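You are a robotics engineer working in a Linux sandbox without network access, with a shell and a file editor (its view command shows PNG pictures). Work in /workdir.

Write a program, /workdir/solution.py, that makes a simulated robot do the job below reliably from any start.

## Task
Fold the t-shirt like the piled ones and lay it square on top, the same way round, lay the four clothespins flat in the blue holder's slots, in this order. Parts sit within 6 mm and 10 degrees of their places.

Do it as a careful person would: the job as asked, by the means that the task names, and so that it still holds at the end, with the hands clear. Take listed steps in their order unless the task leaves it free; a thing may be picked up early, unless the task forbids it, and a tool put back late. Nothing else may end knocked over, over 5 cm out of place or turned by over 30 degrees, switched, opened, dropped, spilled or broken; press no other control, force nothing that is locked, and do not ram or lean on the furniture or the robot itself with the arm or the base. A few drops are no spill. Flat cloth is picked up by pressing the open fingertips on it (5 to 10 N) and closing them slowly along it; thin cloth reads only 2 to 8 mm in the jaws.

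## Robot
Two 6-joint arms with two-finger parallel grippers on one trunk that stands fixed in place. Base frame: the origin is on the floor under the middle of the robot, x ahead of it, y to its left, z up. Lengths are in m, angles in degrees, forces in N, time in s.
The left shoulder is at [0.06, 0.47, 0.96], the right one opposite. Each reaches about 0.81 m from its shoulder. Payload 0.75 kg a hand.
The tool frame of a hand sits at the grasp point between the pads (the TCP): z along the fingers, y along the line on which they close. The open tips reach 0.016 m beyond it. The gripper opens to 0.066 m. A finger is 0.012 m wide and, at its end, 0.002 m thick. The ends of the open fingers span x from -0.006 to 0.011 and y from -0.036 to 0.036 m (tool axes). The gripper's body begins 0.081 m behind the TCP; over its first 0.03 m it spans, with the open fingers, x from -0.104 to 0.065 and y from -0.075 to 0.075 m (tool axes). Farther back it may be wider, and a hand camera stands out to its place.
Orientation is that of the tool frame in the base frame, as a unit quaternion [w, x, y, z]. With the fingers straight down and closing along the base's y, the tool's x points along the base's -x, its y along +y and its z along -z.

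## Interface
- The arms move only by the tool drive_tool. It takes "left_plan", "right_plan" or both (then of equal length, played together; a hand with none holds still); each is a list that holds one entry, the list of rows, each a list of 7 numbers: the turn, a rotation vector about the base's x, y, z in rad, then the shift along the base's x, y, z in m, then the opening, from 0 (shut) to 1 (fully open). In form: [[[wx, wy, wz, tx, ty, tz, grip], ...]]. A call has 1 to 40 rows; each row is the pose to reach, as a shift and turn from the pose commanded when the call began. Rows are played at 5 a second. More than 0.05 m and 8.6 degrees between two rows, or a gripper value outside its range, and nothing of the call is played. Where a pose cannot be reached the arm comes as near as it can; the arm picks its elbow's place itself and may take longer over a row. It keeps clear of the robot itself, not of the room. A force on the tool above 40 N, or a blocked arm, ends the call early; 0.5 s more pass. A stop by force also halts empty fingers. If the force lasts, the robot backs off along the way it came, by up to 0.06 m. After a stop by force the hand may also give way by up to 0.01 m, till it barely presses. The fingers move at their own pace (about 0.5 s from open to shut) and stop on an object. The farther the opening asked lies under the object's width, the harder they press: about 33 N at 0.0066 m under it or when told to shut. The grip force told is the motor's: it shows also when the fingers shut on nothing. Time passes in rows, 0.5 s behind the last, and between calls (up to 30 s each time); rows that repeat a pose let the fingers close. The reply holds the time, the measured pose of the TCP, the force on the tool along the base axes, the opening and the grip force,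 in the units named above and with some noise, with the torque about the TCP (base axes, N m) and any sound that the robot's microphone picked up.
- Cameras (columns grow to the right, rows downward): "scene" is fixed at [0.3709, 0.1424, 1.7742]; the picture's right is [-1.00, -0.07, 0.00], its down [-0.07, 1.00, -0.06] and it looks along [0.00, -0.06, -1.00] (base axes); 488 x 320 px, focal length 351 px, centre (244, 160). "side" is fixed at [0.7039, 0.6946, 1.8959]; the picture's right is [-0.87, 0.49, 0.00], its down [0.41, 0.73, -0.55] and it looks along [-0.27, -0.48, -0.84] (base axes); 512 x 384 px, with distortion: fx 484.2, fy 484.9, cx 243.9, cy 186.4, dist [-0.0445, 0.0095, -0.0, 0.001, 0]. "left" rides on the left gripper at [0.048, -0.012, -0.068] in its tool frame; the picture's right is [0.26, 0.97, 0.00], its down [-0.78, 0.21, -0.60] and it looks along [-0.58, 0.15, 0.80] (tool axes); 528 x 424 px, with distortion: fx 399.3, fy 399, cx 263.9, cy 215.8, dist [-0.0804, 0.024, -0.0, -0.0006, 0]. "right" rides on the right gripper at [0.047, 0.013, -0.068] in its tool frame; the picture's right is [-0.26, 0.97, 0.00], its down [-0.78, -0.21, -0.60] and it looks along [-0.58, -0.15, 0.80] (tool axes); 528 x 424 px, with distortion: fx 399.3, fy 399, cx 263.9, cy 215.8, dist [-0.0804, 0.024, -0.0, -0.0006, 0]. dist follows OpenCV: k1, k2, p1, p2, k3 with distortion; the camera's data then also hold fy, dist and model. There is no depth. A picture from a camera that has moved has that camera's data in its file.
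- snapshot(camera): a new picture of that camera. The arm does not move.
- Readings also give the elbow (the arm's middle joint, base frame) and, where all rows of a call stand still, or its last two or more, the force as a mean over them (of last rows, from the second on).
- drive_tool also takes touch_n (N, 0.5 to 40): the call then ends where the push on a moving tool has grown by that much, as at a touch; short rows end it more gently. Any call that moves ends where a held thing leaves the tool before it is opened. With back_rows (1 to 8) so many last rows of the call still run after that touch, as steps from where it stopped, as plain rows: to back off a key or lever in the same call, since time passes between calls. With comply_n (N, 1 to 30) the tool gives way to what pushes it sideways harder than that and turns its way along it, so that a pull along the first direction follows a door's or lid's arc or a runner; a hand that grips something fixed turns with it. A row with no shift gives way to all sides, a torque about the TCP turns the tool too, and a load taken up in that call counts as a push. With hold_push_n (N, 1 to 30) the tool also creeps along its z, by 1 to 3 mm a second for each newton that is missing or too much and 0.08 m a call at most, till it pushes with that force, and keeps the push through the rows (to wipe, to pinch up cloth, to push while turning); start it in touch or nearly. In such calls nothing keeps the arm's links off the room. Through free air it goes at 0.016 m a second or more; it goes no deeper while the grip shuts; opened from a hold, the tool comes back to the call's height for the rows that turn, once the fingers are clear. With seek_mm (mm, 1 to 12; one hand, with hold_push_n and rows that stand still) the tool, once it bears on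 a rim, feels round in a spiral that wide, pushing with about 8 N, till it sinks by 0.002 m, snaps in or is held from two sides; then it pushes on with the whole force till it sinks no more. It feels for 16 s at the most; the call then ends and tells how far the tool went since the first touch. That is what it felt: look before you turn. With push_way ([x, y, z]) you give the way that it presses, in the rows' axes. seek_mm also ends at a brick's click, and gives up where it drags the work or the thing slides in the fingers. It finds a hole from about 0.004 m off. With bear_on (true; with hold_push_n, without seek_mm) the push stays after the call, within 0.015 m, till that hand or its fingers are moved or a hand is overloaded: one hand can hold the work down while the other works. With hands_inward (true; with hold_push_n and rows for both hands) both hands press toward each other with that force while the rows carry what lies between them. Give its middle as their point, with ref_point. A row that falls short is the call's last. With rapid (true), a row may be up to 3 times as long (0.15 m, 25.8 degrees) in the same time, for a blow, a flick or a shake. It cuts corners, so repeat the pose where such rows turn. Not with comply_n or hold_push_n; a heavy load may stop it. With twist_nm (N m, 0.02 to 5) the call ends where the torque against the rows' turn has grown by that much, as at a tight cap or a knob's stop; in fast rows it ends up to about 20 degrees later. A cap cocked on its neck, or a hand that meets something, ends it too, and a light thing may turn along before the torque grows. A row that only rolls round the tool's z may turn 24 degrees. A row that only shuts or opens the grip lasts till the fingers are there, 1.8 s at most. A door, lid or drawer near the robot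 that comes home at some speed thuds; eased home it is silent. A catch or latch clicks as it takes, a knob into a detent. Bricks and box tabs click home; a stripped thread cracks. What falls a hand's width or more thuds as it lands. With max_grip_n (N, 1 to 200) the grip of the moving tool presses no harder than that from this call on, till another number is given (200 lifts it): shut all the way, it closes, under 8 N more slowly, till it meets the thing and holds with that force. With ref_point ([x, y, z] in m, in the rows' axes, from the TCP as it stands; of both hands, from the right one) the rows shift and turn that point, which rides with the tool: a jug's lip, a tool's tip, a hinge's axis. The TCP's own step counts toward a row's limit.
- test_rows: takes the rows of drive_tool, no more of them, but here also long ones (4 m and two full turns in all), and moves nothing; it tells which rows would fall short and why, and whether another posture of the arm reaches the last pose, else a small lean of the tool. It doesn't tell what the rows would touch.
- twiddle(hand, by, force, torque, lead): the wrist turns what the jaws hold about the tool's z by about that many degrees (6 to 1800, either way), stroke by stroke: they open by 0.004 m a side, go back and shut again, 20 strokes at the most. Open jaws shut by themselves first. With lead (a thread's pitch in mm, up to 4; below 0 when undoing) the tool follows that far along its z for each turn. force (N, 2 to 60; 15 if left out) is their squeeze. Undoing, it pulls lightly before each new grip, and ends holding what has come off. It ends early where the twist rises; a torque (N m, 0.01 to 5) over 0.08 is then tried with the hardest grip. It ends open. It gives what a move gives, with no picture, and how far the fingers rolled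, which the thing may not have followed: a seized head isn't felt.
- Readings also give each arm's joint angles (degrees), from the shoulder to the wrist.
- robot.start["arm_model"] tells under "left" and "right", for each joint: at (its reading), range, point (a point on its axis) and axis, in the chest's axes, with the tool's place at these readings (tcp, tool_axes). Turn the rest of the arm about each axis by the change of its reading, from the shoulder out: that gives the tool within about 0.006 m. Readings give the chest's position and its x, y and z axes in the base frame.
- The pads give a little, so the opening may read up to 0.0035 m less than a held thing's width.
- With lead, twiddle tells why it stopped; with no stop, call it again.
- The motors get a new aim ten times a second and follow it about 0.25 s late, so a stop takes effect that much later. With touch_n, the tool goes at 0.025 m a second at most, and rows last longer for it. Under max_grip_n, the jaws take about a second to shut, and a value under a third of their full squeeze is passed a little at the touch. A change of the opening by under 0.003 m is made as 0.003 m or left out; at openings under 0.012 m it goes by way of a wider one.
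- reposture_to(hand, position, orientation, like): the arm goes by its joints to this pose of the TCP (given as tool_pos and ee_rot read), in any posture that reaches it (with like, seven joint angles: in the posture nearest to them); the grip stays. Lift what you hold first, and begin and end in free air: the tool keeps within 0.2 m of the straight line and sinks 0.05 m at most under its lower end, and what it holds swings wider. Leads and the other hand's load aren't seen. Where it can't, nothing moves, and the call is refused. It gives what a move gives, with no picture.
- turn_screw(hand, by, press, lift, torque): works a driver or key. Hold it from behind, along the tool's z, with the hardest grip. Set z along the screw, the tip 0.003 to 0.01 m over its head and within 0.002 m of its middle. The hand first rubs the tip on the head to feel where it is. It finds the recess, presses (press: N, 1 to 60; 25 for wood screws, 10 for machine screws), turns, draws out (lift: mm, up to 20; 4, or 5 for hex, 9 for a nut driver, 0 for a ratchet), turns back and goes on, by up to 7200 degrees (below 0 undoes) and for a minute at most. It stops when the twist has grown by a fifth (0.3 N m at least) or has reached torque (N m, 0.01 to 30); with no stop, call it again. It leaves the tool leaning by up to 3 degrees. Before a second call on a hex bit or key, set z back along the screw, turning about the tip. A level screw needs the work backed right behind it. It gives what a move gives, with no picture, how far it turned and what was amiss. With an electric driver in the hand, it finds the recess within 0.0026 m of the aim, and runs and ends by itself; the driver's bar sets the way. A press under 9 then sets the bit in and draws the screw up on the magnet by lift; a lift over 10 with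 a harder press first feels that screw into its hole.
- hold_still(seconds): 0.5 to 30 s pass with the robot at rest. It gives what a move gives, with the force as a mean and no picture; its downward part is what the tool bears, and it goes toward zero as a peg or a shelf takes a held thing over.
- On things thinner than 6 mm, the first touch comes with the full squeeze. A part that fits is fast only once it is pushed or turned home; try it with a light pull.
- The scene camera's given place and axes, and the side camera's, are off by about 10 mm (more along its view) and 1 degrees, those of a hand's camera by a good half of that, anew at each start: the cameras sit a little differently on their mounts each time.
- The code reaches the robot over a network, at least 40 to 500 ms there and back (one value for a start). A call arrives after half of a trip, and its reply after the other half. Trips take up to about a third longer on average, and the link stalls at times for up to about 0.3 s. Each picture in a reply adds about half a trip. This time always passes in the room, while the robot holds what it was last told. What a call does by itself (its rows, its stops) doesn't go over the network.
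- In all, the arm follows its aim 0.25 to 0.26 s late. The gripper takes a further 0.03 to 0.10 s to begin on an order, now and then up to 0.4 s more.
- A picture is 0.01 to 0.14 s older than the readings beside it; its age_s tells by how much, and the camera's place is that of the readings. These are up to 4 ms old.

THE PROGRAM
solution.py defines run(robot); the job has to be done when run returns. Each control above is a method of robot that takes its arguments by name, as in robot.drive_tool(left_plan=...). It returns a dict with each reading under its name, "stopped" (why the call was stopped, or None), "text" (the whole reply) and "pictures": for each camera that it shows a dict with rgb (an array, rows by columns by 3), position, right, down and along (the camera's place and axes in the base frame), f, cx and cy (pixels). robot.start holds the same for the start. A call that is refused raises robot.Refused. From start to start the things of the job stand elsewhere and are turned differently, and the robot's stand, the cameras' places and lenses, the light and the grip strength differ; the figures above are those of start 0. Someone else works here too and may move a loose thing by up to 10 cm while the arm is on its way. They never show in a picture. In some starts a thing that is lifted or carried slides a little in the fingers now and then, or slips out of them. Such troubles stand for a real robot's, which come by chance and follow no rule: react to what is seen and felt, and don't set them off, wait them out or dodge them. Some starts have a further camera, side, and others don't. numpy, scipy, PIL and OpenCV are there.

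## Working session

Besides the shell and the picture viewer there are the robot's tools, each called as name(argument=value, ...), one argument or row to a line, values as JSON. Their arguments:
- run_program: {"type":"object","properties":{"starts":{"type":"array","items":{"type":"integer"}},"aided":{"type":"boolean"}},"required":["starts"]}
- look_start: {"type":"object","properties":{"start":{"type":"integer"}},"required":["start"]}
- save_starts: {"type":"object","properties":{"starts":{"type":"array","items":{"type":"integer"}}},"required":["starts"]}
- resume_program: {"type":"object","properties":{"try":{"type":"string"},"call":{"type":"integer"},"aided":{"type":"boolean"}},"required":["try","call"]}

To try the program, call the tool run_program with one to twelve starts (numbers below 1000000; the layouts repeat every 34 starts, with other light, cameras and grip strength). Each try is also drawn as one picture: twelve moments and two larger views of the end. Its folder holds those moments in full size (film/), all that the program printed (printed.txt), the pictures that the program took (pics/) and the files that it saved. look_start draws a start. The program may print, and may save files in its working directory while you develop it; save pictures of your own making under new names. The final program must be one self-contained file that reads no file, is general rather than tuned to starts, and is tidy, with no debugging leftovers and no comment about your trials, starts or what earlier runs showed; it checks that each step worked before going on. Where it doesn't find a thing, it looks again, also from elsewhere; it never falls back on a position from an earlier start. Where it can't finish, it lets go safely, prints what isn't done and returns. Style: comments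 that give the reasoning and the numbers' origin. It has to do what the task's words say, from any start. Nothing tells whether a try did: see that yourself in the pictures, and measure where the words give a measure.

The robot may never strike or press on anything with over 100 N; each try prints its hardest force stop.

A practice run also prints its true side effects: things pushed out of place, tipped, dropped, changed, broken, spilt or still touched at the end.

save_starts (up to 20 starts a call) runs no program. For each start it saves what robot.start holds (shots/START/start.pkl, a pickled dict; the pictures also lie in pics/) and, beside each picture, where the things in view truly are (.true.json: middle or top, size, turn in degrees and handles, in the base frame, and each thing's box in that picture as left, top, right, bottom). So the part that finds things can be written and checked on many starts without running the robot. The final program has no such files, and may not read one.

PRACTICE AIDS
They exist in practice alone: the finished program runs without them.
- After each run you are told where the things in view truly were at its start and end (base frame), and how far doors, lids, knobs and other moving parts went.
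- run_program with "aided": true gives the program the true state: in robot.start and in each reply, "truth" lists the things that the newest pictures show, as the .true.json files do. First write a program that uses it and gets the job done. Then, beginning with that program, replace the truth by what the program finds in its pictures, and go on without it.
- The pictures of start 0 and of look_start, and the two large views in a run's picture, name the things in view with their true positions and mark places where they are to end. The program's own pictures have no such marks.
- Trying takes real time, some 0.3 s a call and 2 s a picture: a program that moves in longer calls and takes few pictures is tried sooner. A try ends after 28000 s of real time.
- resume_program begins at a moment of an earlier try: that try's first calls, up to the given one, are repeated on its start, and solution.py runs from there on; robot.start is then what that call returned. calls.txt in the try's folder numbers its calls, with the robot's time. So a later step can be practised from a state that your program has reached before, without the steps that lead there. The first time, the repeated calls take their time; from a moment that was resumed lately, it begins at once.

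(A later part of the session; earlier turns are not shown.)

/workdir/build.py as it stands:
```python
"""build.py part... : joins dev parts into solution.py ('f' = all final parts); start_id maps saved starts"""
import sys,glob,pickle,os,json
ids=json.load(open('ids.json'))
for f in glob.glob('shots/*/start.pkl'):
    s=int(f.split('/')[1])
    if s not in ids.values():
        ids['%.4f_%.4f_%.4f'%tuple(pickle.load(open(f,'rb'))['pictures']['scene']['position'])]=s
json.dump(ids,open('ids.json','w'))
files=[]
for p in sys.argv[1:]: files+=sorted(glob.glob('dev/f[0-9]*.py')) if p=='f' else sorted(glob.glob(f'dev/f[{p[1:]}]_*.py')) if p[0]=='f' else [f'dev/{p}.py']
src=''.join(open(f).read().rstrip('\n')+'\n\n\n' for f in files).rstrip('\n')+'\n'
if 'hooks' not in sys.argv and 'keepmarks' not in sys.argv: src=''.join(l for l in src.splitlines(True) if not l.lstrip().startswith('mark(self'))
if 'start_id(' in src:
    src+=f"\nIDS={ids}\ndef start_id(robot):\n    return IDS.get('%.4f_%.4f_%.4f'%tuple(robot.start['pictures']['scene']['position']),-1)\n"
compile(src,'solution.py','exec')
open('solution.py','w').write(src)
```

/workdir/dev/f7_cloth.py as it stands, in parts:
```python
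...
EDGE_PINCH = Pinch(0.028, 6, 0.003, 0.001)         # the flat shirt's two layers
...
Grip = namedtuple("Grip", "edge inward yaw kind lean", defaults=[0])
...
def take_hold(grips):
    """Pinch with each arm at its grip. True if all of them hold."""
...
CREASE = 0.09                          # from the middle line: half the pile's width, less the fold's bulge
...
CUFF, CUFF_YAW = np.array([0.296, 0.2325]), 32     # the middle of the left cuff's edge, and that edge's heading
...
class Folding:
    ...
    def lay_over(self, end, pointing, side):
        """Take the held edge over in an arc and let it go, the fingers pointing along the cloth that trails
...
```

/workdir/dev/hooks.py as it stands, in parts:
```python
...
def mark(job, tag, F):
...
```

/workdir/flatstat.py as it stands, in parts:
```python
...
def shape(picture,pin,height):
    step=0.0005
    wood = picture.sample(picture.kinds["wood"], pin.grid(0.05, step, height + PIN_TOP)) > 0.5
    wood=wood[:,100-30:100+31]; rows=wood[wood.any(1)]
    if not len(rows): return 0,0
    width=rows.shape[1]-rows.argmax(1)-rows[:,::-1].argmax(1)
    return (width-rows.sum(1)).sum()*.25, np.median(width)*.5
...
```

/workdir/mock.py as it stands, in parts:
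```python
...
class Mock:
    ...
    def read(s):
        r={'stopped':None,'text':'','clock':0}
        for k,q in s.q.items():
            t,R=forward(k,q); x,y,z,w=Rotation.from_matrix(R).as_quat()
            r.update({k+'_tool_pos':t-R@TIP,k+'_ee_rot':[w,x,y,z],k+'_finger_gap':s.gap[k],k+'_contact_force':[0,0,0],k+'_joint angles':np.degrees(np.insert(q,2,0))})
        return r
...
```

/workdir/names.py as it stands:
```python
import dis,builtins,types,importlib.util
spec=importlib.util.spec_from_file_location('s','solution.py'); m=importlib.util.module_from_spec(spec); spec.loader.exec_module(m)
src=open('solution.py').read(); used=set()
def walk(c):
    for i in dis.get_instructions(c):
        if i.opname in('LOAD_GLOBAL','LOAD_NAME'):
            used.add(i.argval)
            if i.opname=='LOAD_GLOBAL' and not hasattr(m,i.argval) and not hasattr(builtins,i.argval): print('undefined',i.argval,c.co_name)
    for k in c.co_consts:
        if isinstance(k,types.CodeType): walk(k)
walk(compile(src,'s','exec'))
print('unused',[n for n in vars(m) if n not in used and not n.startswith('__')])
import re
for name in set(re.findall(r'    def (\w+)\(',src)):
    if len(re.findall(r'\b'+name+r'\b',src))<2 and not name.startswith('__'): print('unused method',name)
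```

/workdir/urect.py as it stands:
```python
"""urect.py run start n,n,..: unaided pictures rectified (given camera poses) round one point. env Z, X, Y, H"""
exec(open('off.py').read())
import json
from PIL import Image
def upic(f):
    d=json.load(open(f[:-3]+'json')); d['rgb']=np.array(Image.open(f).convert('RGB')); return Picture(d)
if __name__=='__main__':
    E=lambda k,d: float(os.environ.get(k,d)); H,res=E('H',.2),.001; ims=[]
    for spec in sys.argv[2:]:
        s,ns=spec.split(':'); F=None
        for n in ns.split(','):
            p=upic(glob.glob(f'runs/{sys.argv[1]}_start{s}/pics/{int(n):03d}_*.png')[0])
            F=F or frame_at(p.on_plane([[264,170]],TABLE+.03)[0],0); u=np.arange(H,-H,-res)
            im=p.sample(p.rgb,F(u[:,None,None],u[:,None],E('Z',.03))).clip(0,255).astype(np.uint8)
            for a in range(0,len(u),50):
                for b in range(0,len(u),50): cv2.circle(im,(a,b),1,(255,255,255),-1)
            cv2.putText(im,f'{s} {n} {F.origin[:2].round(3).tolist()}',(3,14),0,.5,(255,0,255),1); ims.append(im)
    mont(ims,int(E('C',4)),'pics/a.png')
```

View /workdir/pics/c.png

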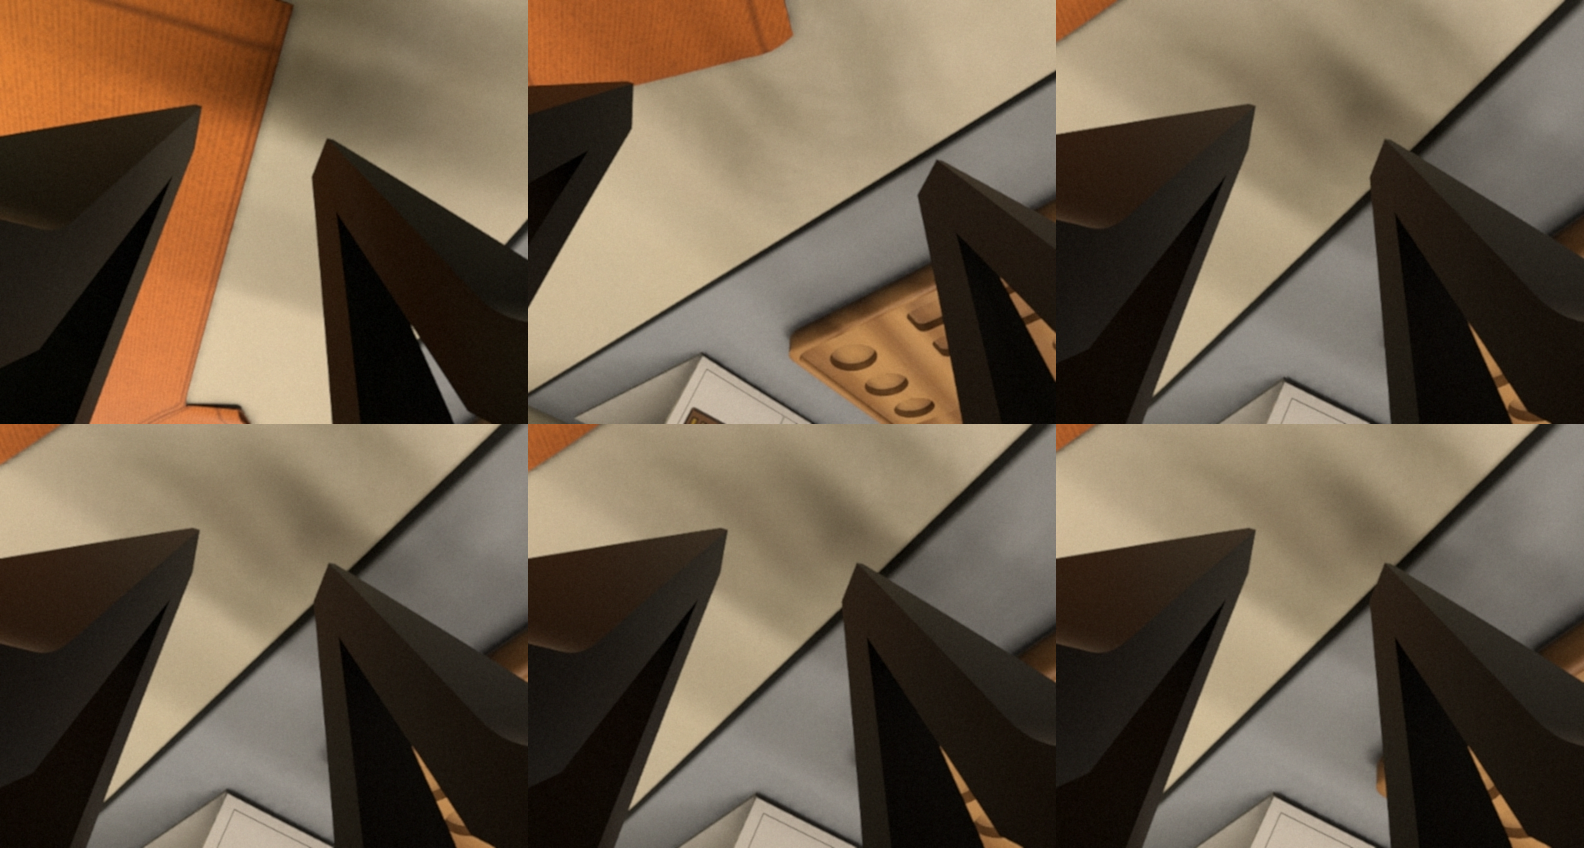

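View /workdir/pics/b.png

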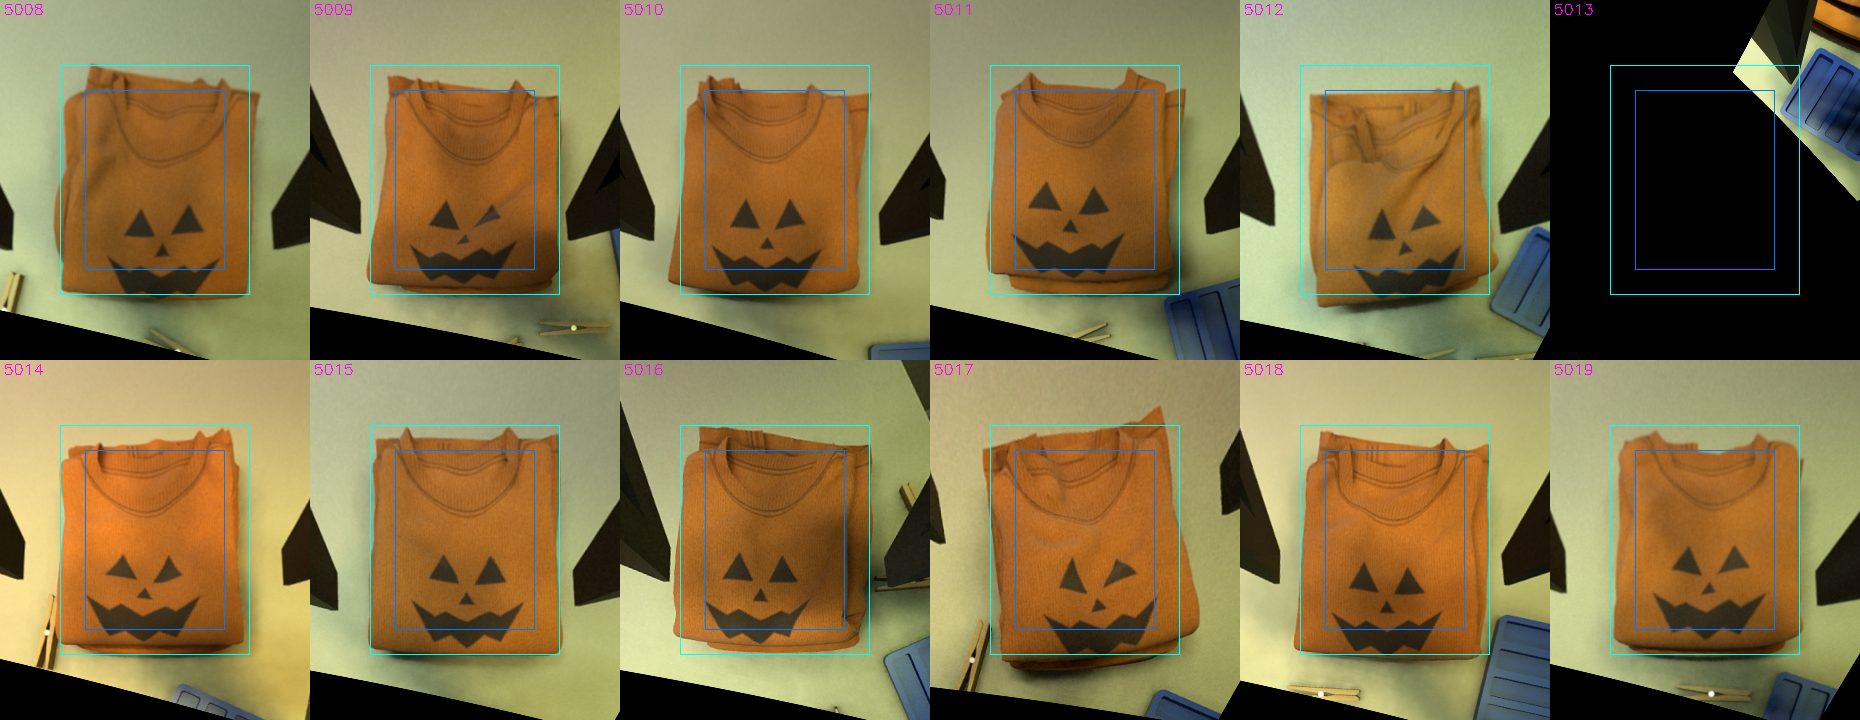

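```bash
cd /workdir; timeout 100 python3 ujudge.py 053 6014 6015 6017 6018 6019 6020 6021 6022 6023 6024 6025; sed -n 210,290p dev/f7_cloth.py; python3 - <<'E'
import cv2,numpy as np,glob
fs=sorted(glob.glob('runs/053_start6016/film/*.png')); print(fs)
ims=[cv2.imread(fs[i]) for i in (7,8)]; print(ims[0].shape)
cv2.imwrite('pics/c.png',np.hstack(ims))
E
```

```text
6014 support 0.68 moved 23 far 116 left 112 right -101 nearmost -114
6015 support 0.60 moved 22 far 129 left 112 right -94 nearmost -114
6017 support 0.67 moved 18 far 106 left 94 right -104 nearmost -112
6018 support 0.36 moved 19 far 132 left 95 right -109 nearmost -129
6019 support 0.71 moved 12 far 116 left 100 right -88 nearmost -114
6020 support 0.36 moved 23 far 86 left 92 right -92 nearmost -111
6021 support 0.66 moved 22 far 113 left 88 right -108 nearmost -114
6022 support 0.55 moved 20 far 124 left 93 right -107 nearmost -115
6023 support 0.51 moved 22 far 96 left 87 right -105 nearmost -109
6024 support 0.65 moved 13 far 107 left 103 right -92 nearmost -111
6025 support 0.36 moved 22 far 105 left 93 right -98 nearmost -106
    def fold_side(self, shirt, side):
        """Fold a side of the shirt (1: left, -1: right) onto its back: the hem's corner, then the sleeve."""
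        left, cuff = self.left, CUFF * [1, side]
        if not self.fold_corner(shirt, side, 0.02, HALF_WIDTH):
            raise Unfinished("a corner of the hem could not be pinched")
        mark(self, "corner", shirt)
        guess = shirt.shifted(-0.02, -side * 0.005)            # the corner draws the sleeve after it
        picture = self.view(guess(*cuff), 0.22, shirt.yaw + side * CUFF_YAW, 0)
        seen = fit_outline([picture], "cloth", guess.shifted(*cuff), SHIRT - cuff, [RIM], gate=0.045, reach=0.085)
        along = seen.yaw + side * CUFF_YAW
        if not take_hold({left: Grip(seen.origin, along - side * 90, along, EDGE_PINCH)}):
            raise Unfinished("a cuff could not be pinched")
        # To its mirror image in the crease, less the 0.02 m that are in the jaws; the second sleeve lies on the first.
        end = shirt(cuff[0] + 0.005, side * (2 * CREASE - CUFF[1] + 0.02), 0.022 - 0.004 * side)
        self.lay_over(end, shirt.yaw + side * (90 - CUFF_YAW), side)
        mark(self, "cuff", shirt)
        self.tuck_side(shirt, side)

    def fold_corner(self, shirt, side, u, v):
        """Take the hem's corner from (u, v) to its mirror image in the crease. False if it could not be pinched."""
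        if not take_hold({self.left: Grip(shirt(u, side * v), shirt.yaw - side * 90, shirt.yaw, EDGE_PINCH)}):
            return False
        self.lay_over(shirt(0.02, side * (2 * CREASE - HALF_WIDTH + 0.02), 0.02), shirt.yaw + side * 90, side)
        return True

    def lay_over(self, end, pointing, side):
        """Take the held edge over in an arc and let it go, the fingers pointing along the cloth that trails
        from them. The arc is a quarter as high as it is long: a higher one would drag the lower layer."""
        left = self.left
        start, R, R_end = left.tip, left.axes, tool_axes(pointing - side * 90, 45, pointing)
        way = [(start + (end - start) * (1 - np.cos(a)) / 2 + UP * apart(start, end) / 4 * np.sin(a),
                blend(R, R_end, a / np.pi)) for a in SHARES * np.pi]
        carry([left], [[left.reaching(*pose)] for pose in way], 1.0)       # what slips out, tuck_side finds
        out = unit(pointing) * -0.025
        let_go([left], 0.015, UP * abs(left.axes[2, 1]), [out + UP * 0.009, out * 1.5 + UP * 0.07])

    def tuck_side(self, shirt, side):
        """Look at a folded side, and fold in the hem's corner or the sleeve again if it lies outside the crease."""
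        for _ in range(TRIES):
            pictures = [self.view(shirt(u, side * 0.09), 0.36, shirt.yaw) for u in (0.07, 0.3)]
            corner, sleeve = (shirt.local(p.on_plane(p.rim("cloth"), TABLE + 0.006)) * [1, side] for p in pictures)
            corner = corner[(abs(corner[:, 0] - 0.05) < 0.1) & (abs(corner[:, 1] - CREASE - 0.075) < 0.053)]
            sleeve = sleeve[(abs(sleeve[:, 0] - 0.3) < 0.12) & (abs(sleeve[:, 1] - CREASE - 0.115) < 0.07)]
            mark(self, "tuck", (len(corner), len(sleeve)))
            if len(sleeve) > 40:
                u, v = sleeve[sleeve[:, 1].argmax()]
                grip = Grip(shirt(u, side * (v - 0.004)), shirt.yaw - side * 90, shirt.yaw, EDGE_PINCH)
                if take_hold({self.left: grip}):
                    self.lay_over(shirt(u, side * (2 * CREASE - v + 0.02), 0.026), shirt.yaw + side * 90, side)
            elif len(corner) > 20:
                u, v = corner[corner[:, 1].argmax()]
                self.fold_corner(shirt, side, u + 0.008, v - 0.004)
            else:
                return

    def bring_in_right_cuff(self, shirt):
        """Slide the half-folded shirt left till its right cuff is in reach and clear of the pile."""
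        def awkward(frame):
            cuff = frame(CUFF[0], -CUFF[1])
            return self.left.distance(cuff) > 0.665 or signed_distance(self.home.local([cuff]), PILE)[0] < 0.07

        shift = next((shift for shift in np.arange(0, 0.16, 0.01) if not awkward(shirt.shifted(0, shift))), 0.16)
        if shift > 0.015:
            slide(self.left, [shirt.shifted(0.22, 0.06 + v, -90) for v in (0, shift)], 0.012)
            shirt = shirt.shifted(0, shift)
        fitted, _ = self.measure("the half-folded shirt", shirt, HALF_FOLDED, RIM, [(0.07, -0.07), (0.28, -0.1)])
        return fitted.shifted(*-(HALF_FOLDED.min(0) + HALF_FOLDED.max(0)) / 2)

    def strip_ends(self, strip):
        """Frames at the hem and at the nape of the folded strip, which may be bent."""
        whole, pictures = self.measure("the shirt with its sides folded in", strip, STRIP, 0.007, [(0.05, 0), (0.3, 0)])
        strip = whole.shifted(-STRIP[:, 0].max() / 2, 0)
        return [fit_outline(pictures, "cloth", strip.shifted(*end), STRIP - end, [0.007], gate=0.04, reach=0.17,
                            stretch=(0, stretch)) for end, stretch in ((np.zeros(2), 0.15), (NAPE, 0.05))]

    def bring_in_strip(self, strip):
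        """Walk the strip to where both hands reach its hem. Returns the frames of its ends.

        Pressed at its middle it would kink. Pressed 0.12 m from an end, it swings about a point
        0.07 m from the other end, with a third of the bending. So its ends are swung in turn.
        """
['runs/053_start6016/film/00_0s.png', 'runs/053_start6016/film/01_18s.png', 'runs/053_start6016/film/02_35s.png', 'runs/053_start6016/film/03_67s.png', 'runs/053_start6016/film/04_95s.png', 'runs/053_start6016/film/05_116s.png', 'runs/053_start6016/film/06_146s.png', 'runs/053_start6016/film/07_172s.png', 'runs/053_start6016/film/08_216s.png', 'runs/053_start6016/film/09_269s.png', 'runs/053_start6016/film/10_317s.png', 'runs/053_start6016/film/11_384s.png']
(400, 640, 3)
```

View /workdir/pics/b.png

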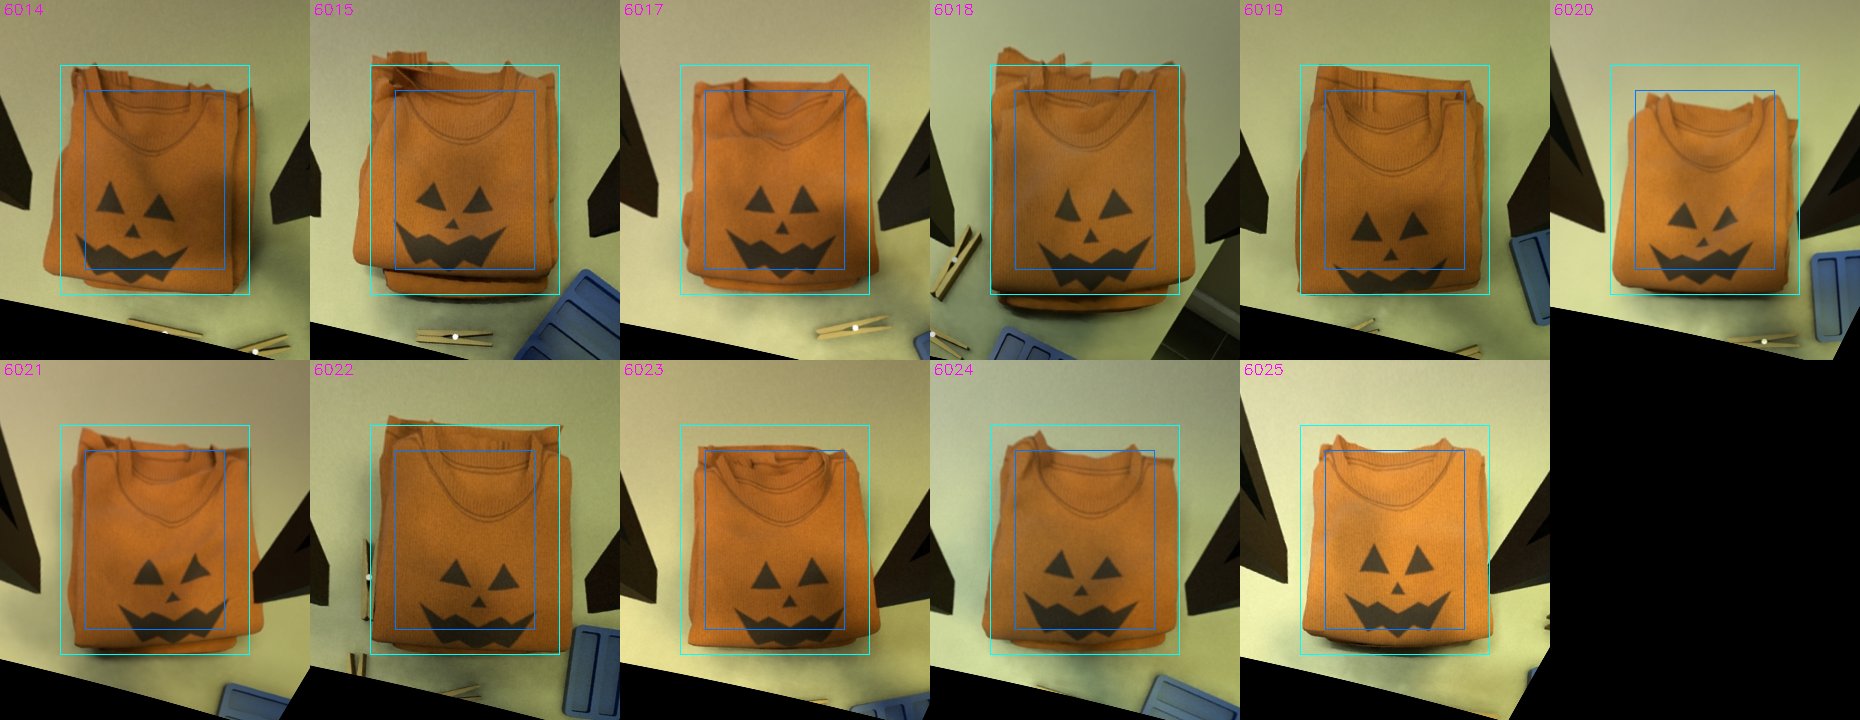

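```bash
cd /workdir; python3 - <<'E'
p='dev/f7_cloth.py'
s=open(p).read()
a=s.index("        if not take_hold({left: Grip(seen.origin, along - side * 90, along, EDGE_PINCH)}):"); b=s.index('        mark(self, "cuff", shirt)')
s=s[:a]+'''        # To its mirror image in the crease, less the 0.02 m that are in the jaws; the second sleeve lies on the first.
        end = shirt(cuff[0] + 0.005, side * (2 * CREASE - CUFF[1] + 0.02), 0.022 - 0.004 * side)
        # A cuff that is not got here has moved out of this close view: tuck_side looks for it from farther off.
        if take_hold({left: Grip(seen.origin, along - side * 90, along, EDGE_PINCH)}):
            self.lay_over(end, shirt.yaw + side * (90 - CUFF_YAW), side)
'''+s[b:]
s=s.replace("# A cuff that is not got here has moved out of this close view: tuck_side looks for it from farther off.","# A cuff that is not got here may have left this close view: tuck_side looks for it from farther off.")
open(p,'w').write(s)
E
python3 build.py f && cp solution.py old/final054.py && python3 names.py; awk 'length>120' solution.py | head; diff old/final053.py solution.py
```

```text
unused ['run']
1096,1097d1095
<         if not take_hold({left: Grip(seen.origin, along - side * 90, along, EDGE_PINCH)}):
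<             raise Unfinished("a cuff could not be pinched")
1100c1098,1100
<         self.lay_over(end, shirt.yaw + side * (90 - CUFF_YAW), side)
---
>         # A cuff that is not got here may have left this close view: tuck_side looks for it from farther off.
>         if take_hold({left: Grip(seen.origin, along - side * 90, along, EDGE_PINCH)}):
>             self.lay_over(end, shirt.yaw + side * (90 - CUFF_YAW), side)
```

run_program(
  starts=[6016,6026,6027,6033],
)

```text
start 6016: the program ran to its end; ended at 738 s after 457 calls; force stops 0; side effects: none; picture: runs/054_start6016/film.png
truly, at the start (base frame, m): orange t-shirt middle [0.577, 0.295, 0.742], its own corners (two of the hem, then the upper outer ends) [[0.356, 0.115, 0.742], [0.336, 0.447, 0.742], [0.676, 0.554, 0.743], [0.707, 0.051, 0.743]], the middle of its top edge [0.779, 0.308, 0.742], 100% lying open; blue holder middle [0.425, -0.233, 0.746], turned 179.0 degrees; clothespin middle [0.319, -0.102, 0.748], turned 111.0 degrees; clothespin middle [0.479, 0.048, 0.748], turned 144.0 degrees; clothespin middle [0.397, -0.041, 0.748], turned 114.0 degrees; clothespin middle [0.571, -0.025, 0.748], turned 105.0 degrees; folded orange t-shirt middle [0.695, -0.203, 0.771], turned -97.0 degrees; folded orange t-shirt middle [0.705, -0.206, 0.75], turned -99.0 degrees
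truly, at the end (base frame, m): orange t-shirt middle [0.68, -0.196, 0.793], its own corners (two of the hem, then the upper outer ends) [[0.796, -0.173, 0.797], [0.761, -0.232, 0.789], [0.697, -0.14, 0.798], [0.684, -0.244, 0.79]], the middle of its top edge [0.779, -0.212, 0.787], 28% lying open; blue holder middle [0.425, -0.233, 0.746], turned 179.0 degrees; clothespin middle [0.409, -0.232, 0.754], turned 88.0 degrees; clothespin middle [0.472, -0.236, 0.754], turned -91.0 degrees; clothespin middle [0.379, -0.231, 0.754], turned 89.0 degrees; clothespin middle [0.441, -0.235, 0.754], turned 87.0 degrees; mustard pot middle [0.397, 0.629, 0.757], turned 90.0 degrees; pepper pot middle [0.357, 0.684, 0.768], turned 90.0 degrees; salt pot middle [0.432, 0.684, 0.768], turned 90.0 degrees; egg spoon middle [0.395, 0.735, 0.748], turned -88.0 degrees

start 6026: the program ran to its end; ended at 761 s after 399 calls; force stops 0; side effects: none; picture: runs/054_start6026/film.png
truly, at the start (base frame, m): orange t-shirt middle [0.529, 0.226, 0.742], its own corners (two of the hem, then the upper outer ends) [[0.289, 0.071, 0.742], [0.306, 0.404, 0.742], [0.657, 0.472, 0.743], [0.631, -0.032, 0.743]], the middle of its top edge [0.732, 0.215, 0.742], 100% lying open; blue holder middle [0.374, -0.328, 0.746], turned 3.0 degrees; clothespin middle [0.285, -0.097, 0.748], turned -122.0 degrees; clothespin middle [0.346, -0.082, 0.748], turned -99.0 degrees; clothespin middle [0.37, -0.189, 0.748], turned 106.0 degrees; clothespin middle [0.428, -0.154, 0.748], turned -96.0 degrees; folded orange t-shirt middle [0.666, -0.24, 0.771], turned -80.0 degrees; folded orange t-shirt middle [0.677, -0.228, 0.75], turned -83.0 degrees
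truly, at the end (base frame, m): orange t-shirt middle [0.645, -0.24, 0.795], its own corners (two of the hem, then the upper outer ends) [[0.764, -0.194, 0.798], [0.732, -0.247, 0.792], [0.642, -0.189, 0.795], [0.648, -0.29, 0.791]], the middle of its top edge [0.743, -0.236, 0.798], 25% lying open; blue holder middle [0.374, -0.328, 0.746], turned 3.0 degrees; clothespin middle [0.39, -0.325, 0.754], turned -88.0 degrees; clothespin middle [0.422, -0.323, 0.754], turned -86.0 degrees; clothespin middle [0.326, -0.33, 0.754], turned 93.0 degrees; clothespin middle [0.356, -0.33, 0.754], turned -87.0 degrees; mustard pot middle [0.347, 0.579, 0.757], turned 90.0 degrees; pepper pot middle [0.307, 0.634, 0.768], turned 90.0 degrees; salt pot middle [0.382, 0.634, 0.768], turned 90.0 degrees; egg spoon middle [0.345, 0.685, 0.748], turned -88.0 degrees; egg spoon middle [0.345, 0.734, 0.748], turned -92.0 degrees; egg cup middle [0.309, 0.797, 0.758], turned 90.0 degrees; egg cup middle [0.381, 0.797, 0.758], turned 90.0 degrees

start 6027: the program ran to its end; ended at 635 s after 397 calls; force stops 0; side effects: none; picture: runs/054_start6027/film.png
truly, at the start (base frame, m): orange t-shirt middle [0.452, 0.281, 0.742], its own corners (two of the hem, then the upper outer ends) [[0.214, 0.124, 0.742], [0.228, 0.457, 0.742], [0.577, 0.528, 0.743], [0.556, 0.024, 0.743]], the middle of its top edge [0.655, 0.272, 0.742], 100% lying open; blue holder middle [0.286, -0.257, 0.746], turned -179.0 degrees; clothespin middle [0.271, 0.03, 0.748], turned 84.0 degrees; clothespin middle [0.253, -0.106, 0.748], turned -101.0 degrees; clothespin middle [0.33, -0.106, 0.748], turned 127.0 degrees; clothespin middle [0.439, 0.002, 0.748], turned 161.0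 degrees; folded orange t-shirt middle [0.508, -0.198, 0.771], turned -87.0 degrees; folded orange t-shirt middle [0.519, -0.192, 0.75], turned -89.0 degrees
truly, at the end (base frame, m): orange t-shirt middle [0.501, -0.197, 0.795], its own corners (two of the hem, then the upper outer ends) [[0.596, -0.165, 0.79], [0.568, -0.25, 0.793], [0.521, -0.147, 0.801], [0.537, -0.24, 0.792]], the middle of its top edge [0.603, -0.208, 0.791], 25% lying open; blue holder middle [0.286, -0.257, 0.746], turned -179.0 degrees; clothespin middle [0.335, -0.257, 0.754], turned 92.0 degrees; clothespin middle [0.271, -0.26, 0.754], turned -89.0 degrees; clothespin middle [0.239, -0.256, 0.754], turned 91.0 degrees; clothespin middle [0.303, -0.256, 0.754], turned -86.0 degrees; mustard pot middle [0.297, 0.629, 0.757], turned 90.0 degrees; salt pot middle [0.332, 0.684, 0.768], turned 90.0 degrees; pepper pot middle [0.257, 0.684, 0.768], turned 90.0 degrees; egg spoon middle [0.295, 0.735, 0.748], turned -88.0 degrees; egg spoon middle [0.295, 0.784, 0.748], turned -92.0 degrees; folded orange t-shirt middle [0.505, -0.192, 0.771], turned -87.0 degrees

start 6033: the program ran to its end; ended at 759 s after 432 calls; force stops 0; side effects: none; picture: runs/054_start6033/film.png
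truly, at the start (base frame, m): orange t-shirt middle [0.549, 0.295, 0.742], its own corners (two of the hem, then the upper outer ends) [[0.315, 0.132, 0.742], [0.32, 0.465, 0.742], [0.667, 0.546, 0.743], [0.66, 0.041, 0.743]], the middle of its top edge [0.752, 0.292, 0.742], 100% lying open; blue holder middle [0.437, -0.204, 0.746], turned -100.0 degrees; clothespin middle [0.342, 0.063, 0.748], turned 102.0 degrees; clothespin middle [0.394, -0.045, 0.748], turned 105.0 degrees; clothespin middle [0.437, -0.048, 0.748], turned 88.0 degrees; clothespin middle [0.527, 0.018, 0.748], turned -104.0 degrees; folded orange t-shirt middle [0.699, -0.095, 0.771], turned -96.0 degrees; folded orange t-shirt middle [0.709, -0.098, 0.75], turned -99.0 degrees
truly, at the end (base frame, m): orange t-shirt middle [0.689, -0.084, 0.795], its own corners (two of the hem, then the upper outer ends) [[0.8, -0.061, 0.792], [0.775, -0.131, 0.797], [0.705, -0.023, 0.802], [0.699, -0.13, 0.791]], the middle of its top edge [0.789, -0.09, 0.798], 26% lying open; blue holder middle [0.437, -0.204, 0.746], turned -100.0 degrees; clothespin middle [0.435, -0.219, 0.754], turned -7.0 degrees; clothespin middle [0.439, -0.19, 0.754], turned -11.0 degrees; clothespin middle [0.43, -0.254, 0.754], turned -10.0 degrees; clothespin middle [0.445, -0.157, 0.754], turned -8.0 degrees; mustard pot middle [0.397, 0.679, 0.757], turned 90.0 degrees; pepper pot middle [0.357, 0.734, 0.768], turned 90.0 degrees; salt pot middle [0.432, 0.734, 0.768], turned 90.0 degrees; egg spoon middle [0.395, 0.785, 0.748], turned -88.0 degrees; egg spoon middle [0.395, 0.834, 0.748], turned -92.0 degrees
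```

```bash
cd /workdir; timeout 60 python3 ujudge.py 054 6016 6026 6027 6033; ls runs/054_start6016/pics | grep left.png | tr '\n' ' '; cat runs/054_*/printed.txt; cmp solution.py old/final054.py && echo same; grep -n -i "open(\|pickle\|truth\|trial\|start [0-9]" solution.py; python3 - <<'E'
import cv2,glob,numpy as np
fs=[f for f in sorted(glob.glob('runs/054_start6016/pics/*_left.png')) if int(f.split('/')[-1][:3])>135][:6]
ims=[cv2.resize(cv2.imread(f),(264,212)) for f in fs]
b=cv2.imread('pics/b.png'); r=np.hstack(ims); W=max(b.shape[1],r.shape[1]); pad=lambda i:np.pad(i,((0,0),(0,W-i.shape[1]),(0,0)))
cv2.imwrite('pics/c.png',np.vstack([pad(b),pad(r)]))
E
```

```text
6016 support 0.44 moved 15 far 106 left 87 right -116 nearmost -112
6026 support 0.67 moved 14 far 114 left 96 right -97 nearmost -114
6027 support 0.71 moved 14 far 122 left 102 right -98 nearmost -114
6033 support 0.59 moved 20 far 102 left 88 right -95 nearmost -118
000_left.png 022_left.png 025_left.png 027_left.png 030_left.png 032_left.png 035_left.png 089_left.png 113_left.png 176_left.png 187_left.png 190_left.png 202_left.png 205_left.png 215_left.png 217_left.png 220_left.png 231_left.png 234_left.png 245_left.png 247_left.png 265_left.png 267_left.png 284_left.png 286_left.png 291_left.png 301_left.png 310_left.png 320_left.png 340_left.png same
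```

View /workdir/pics/c.png

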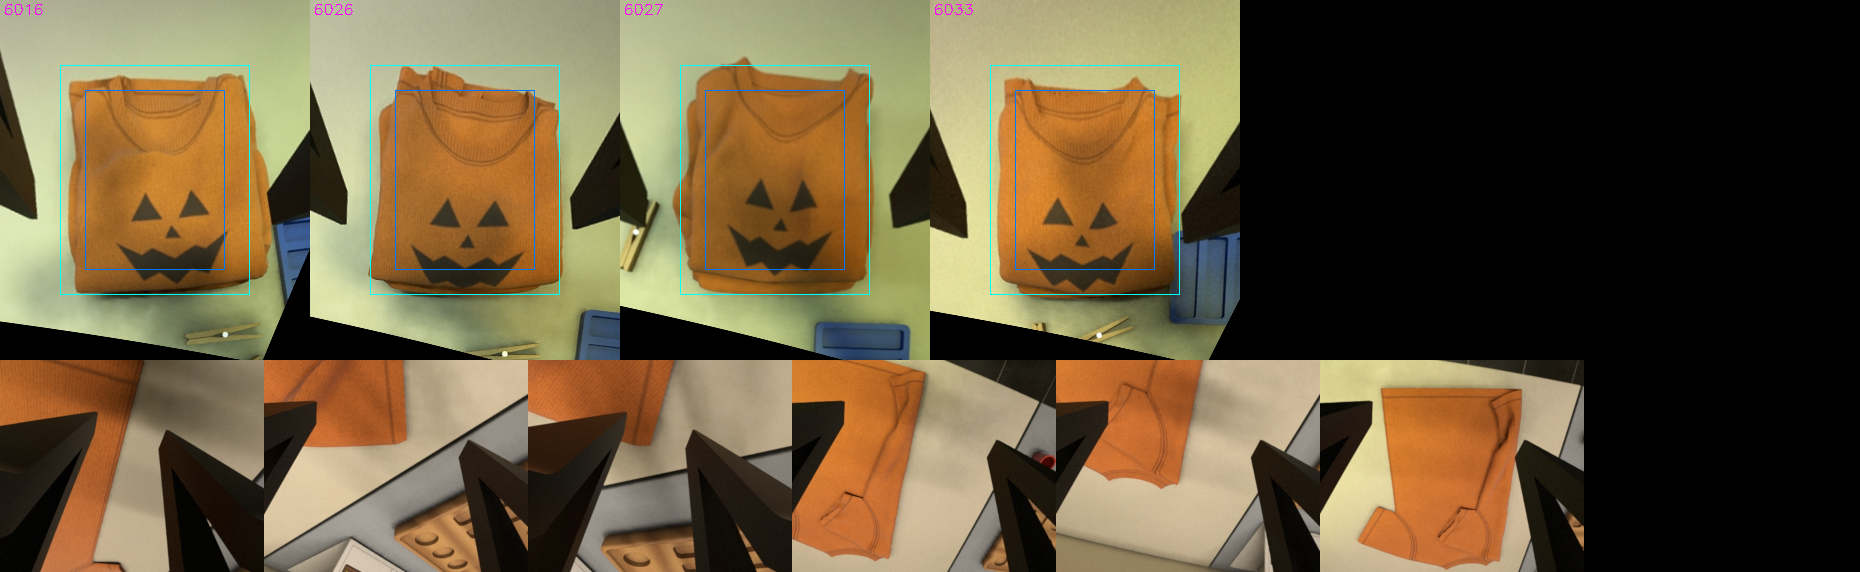

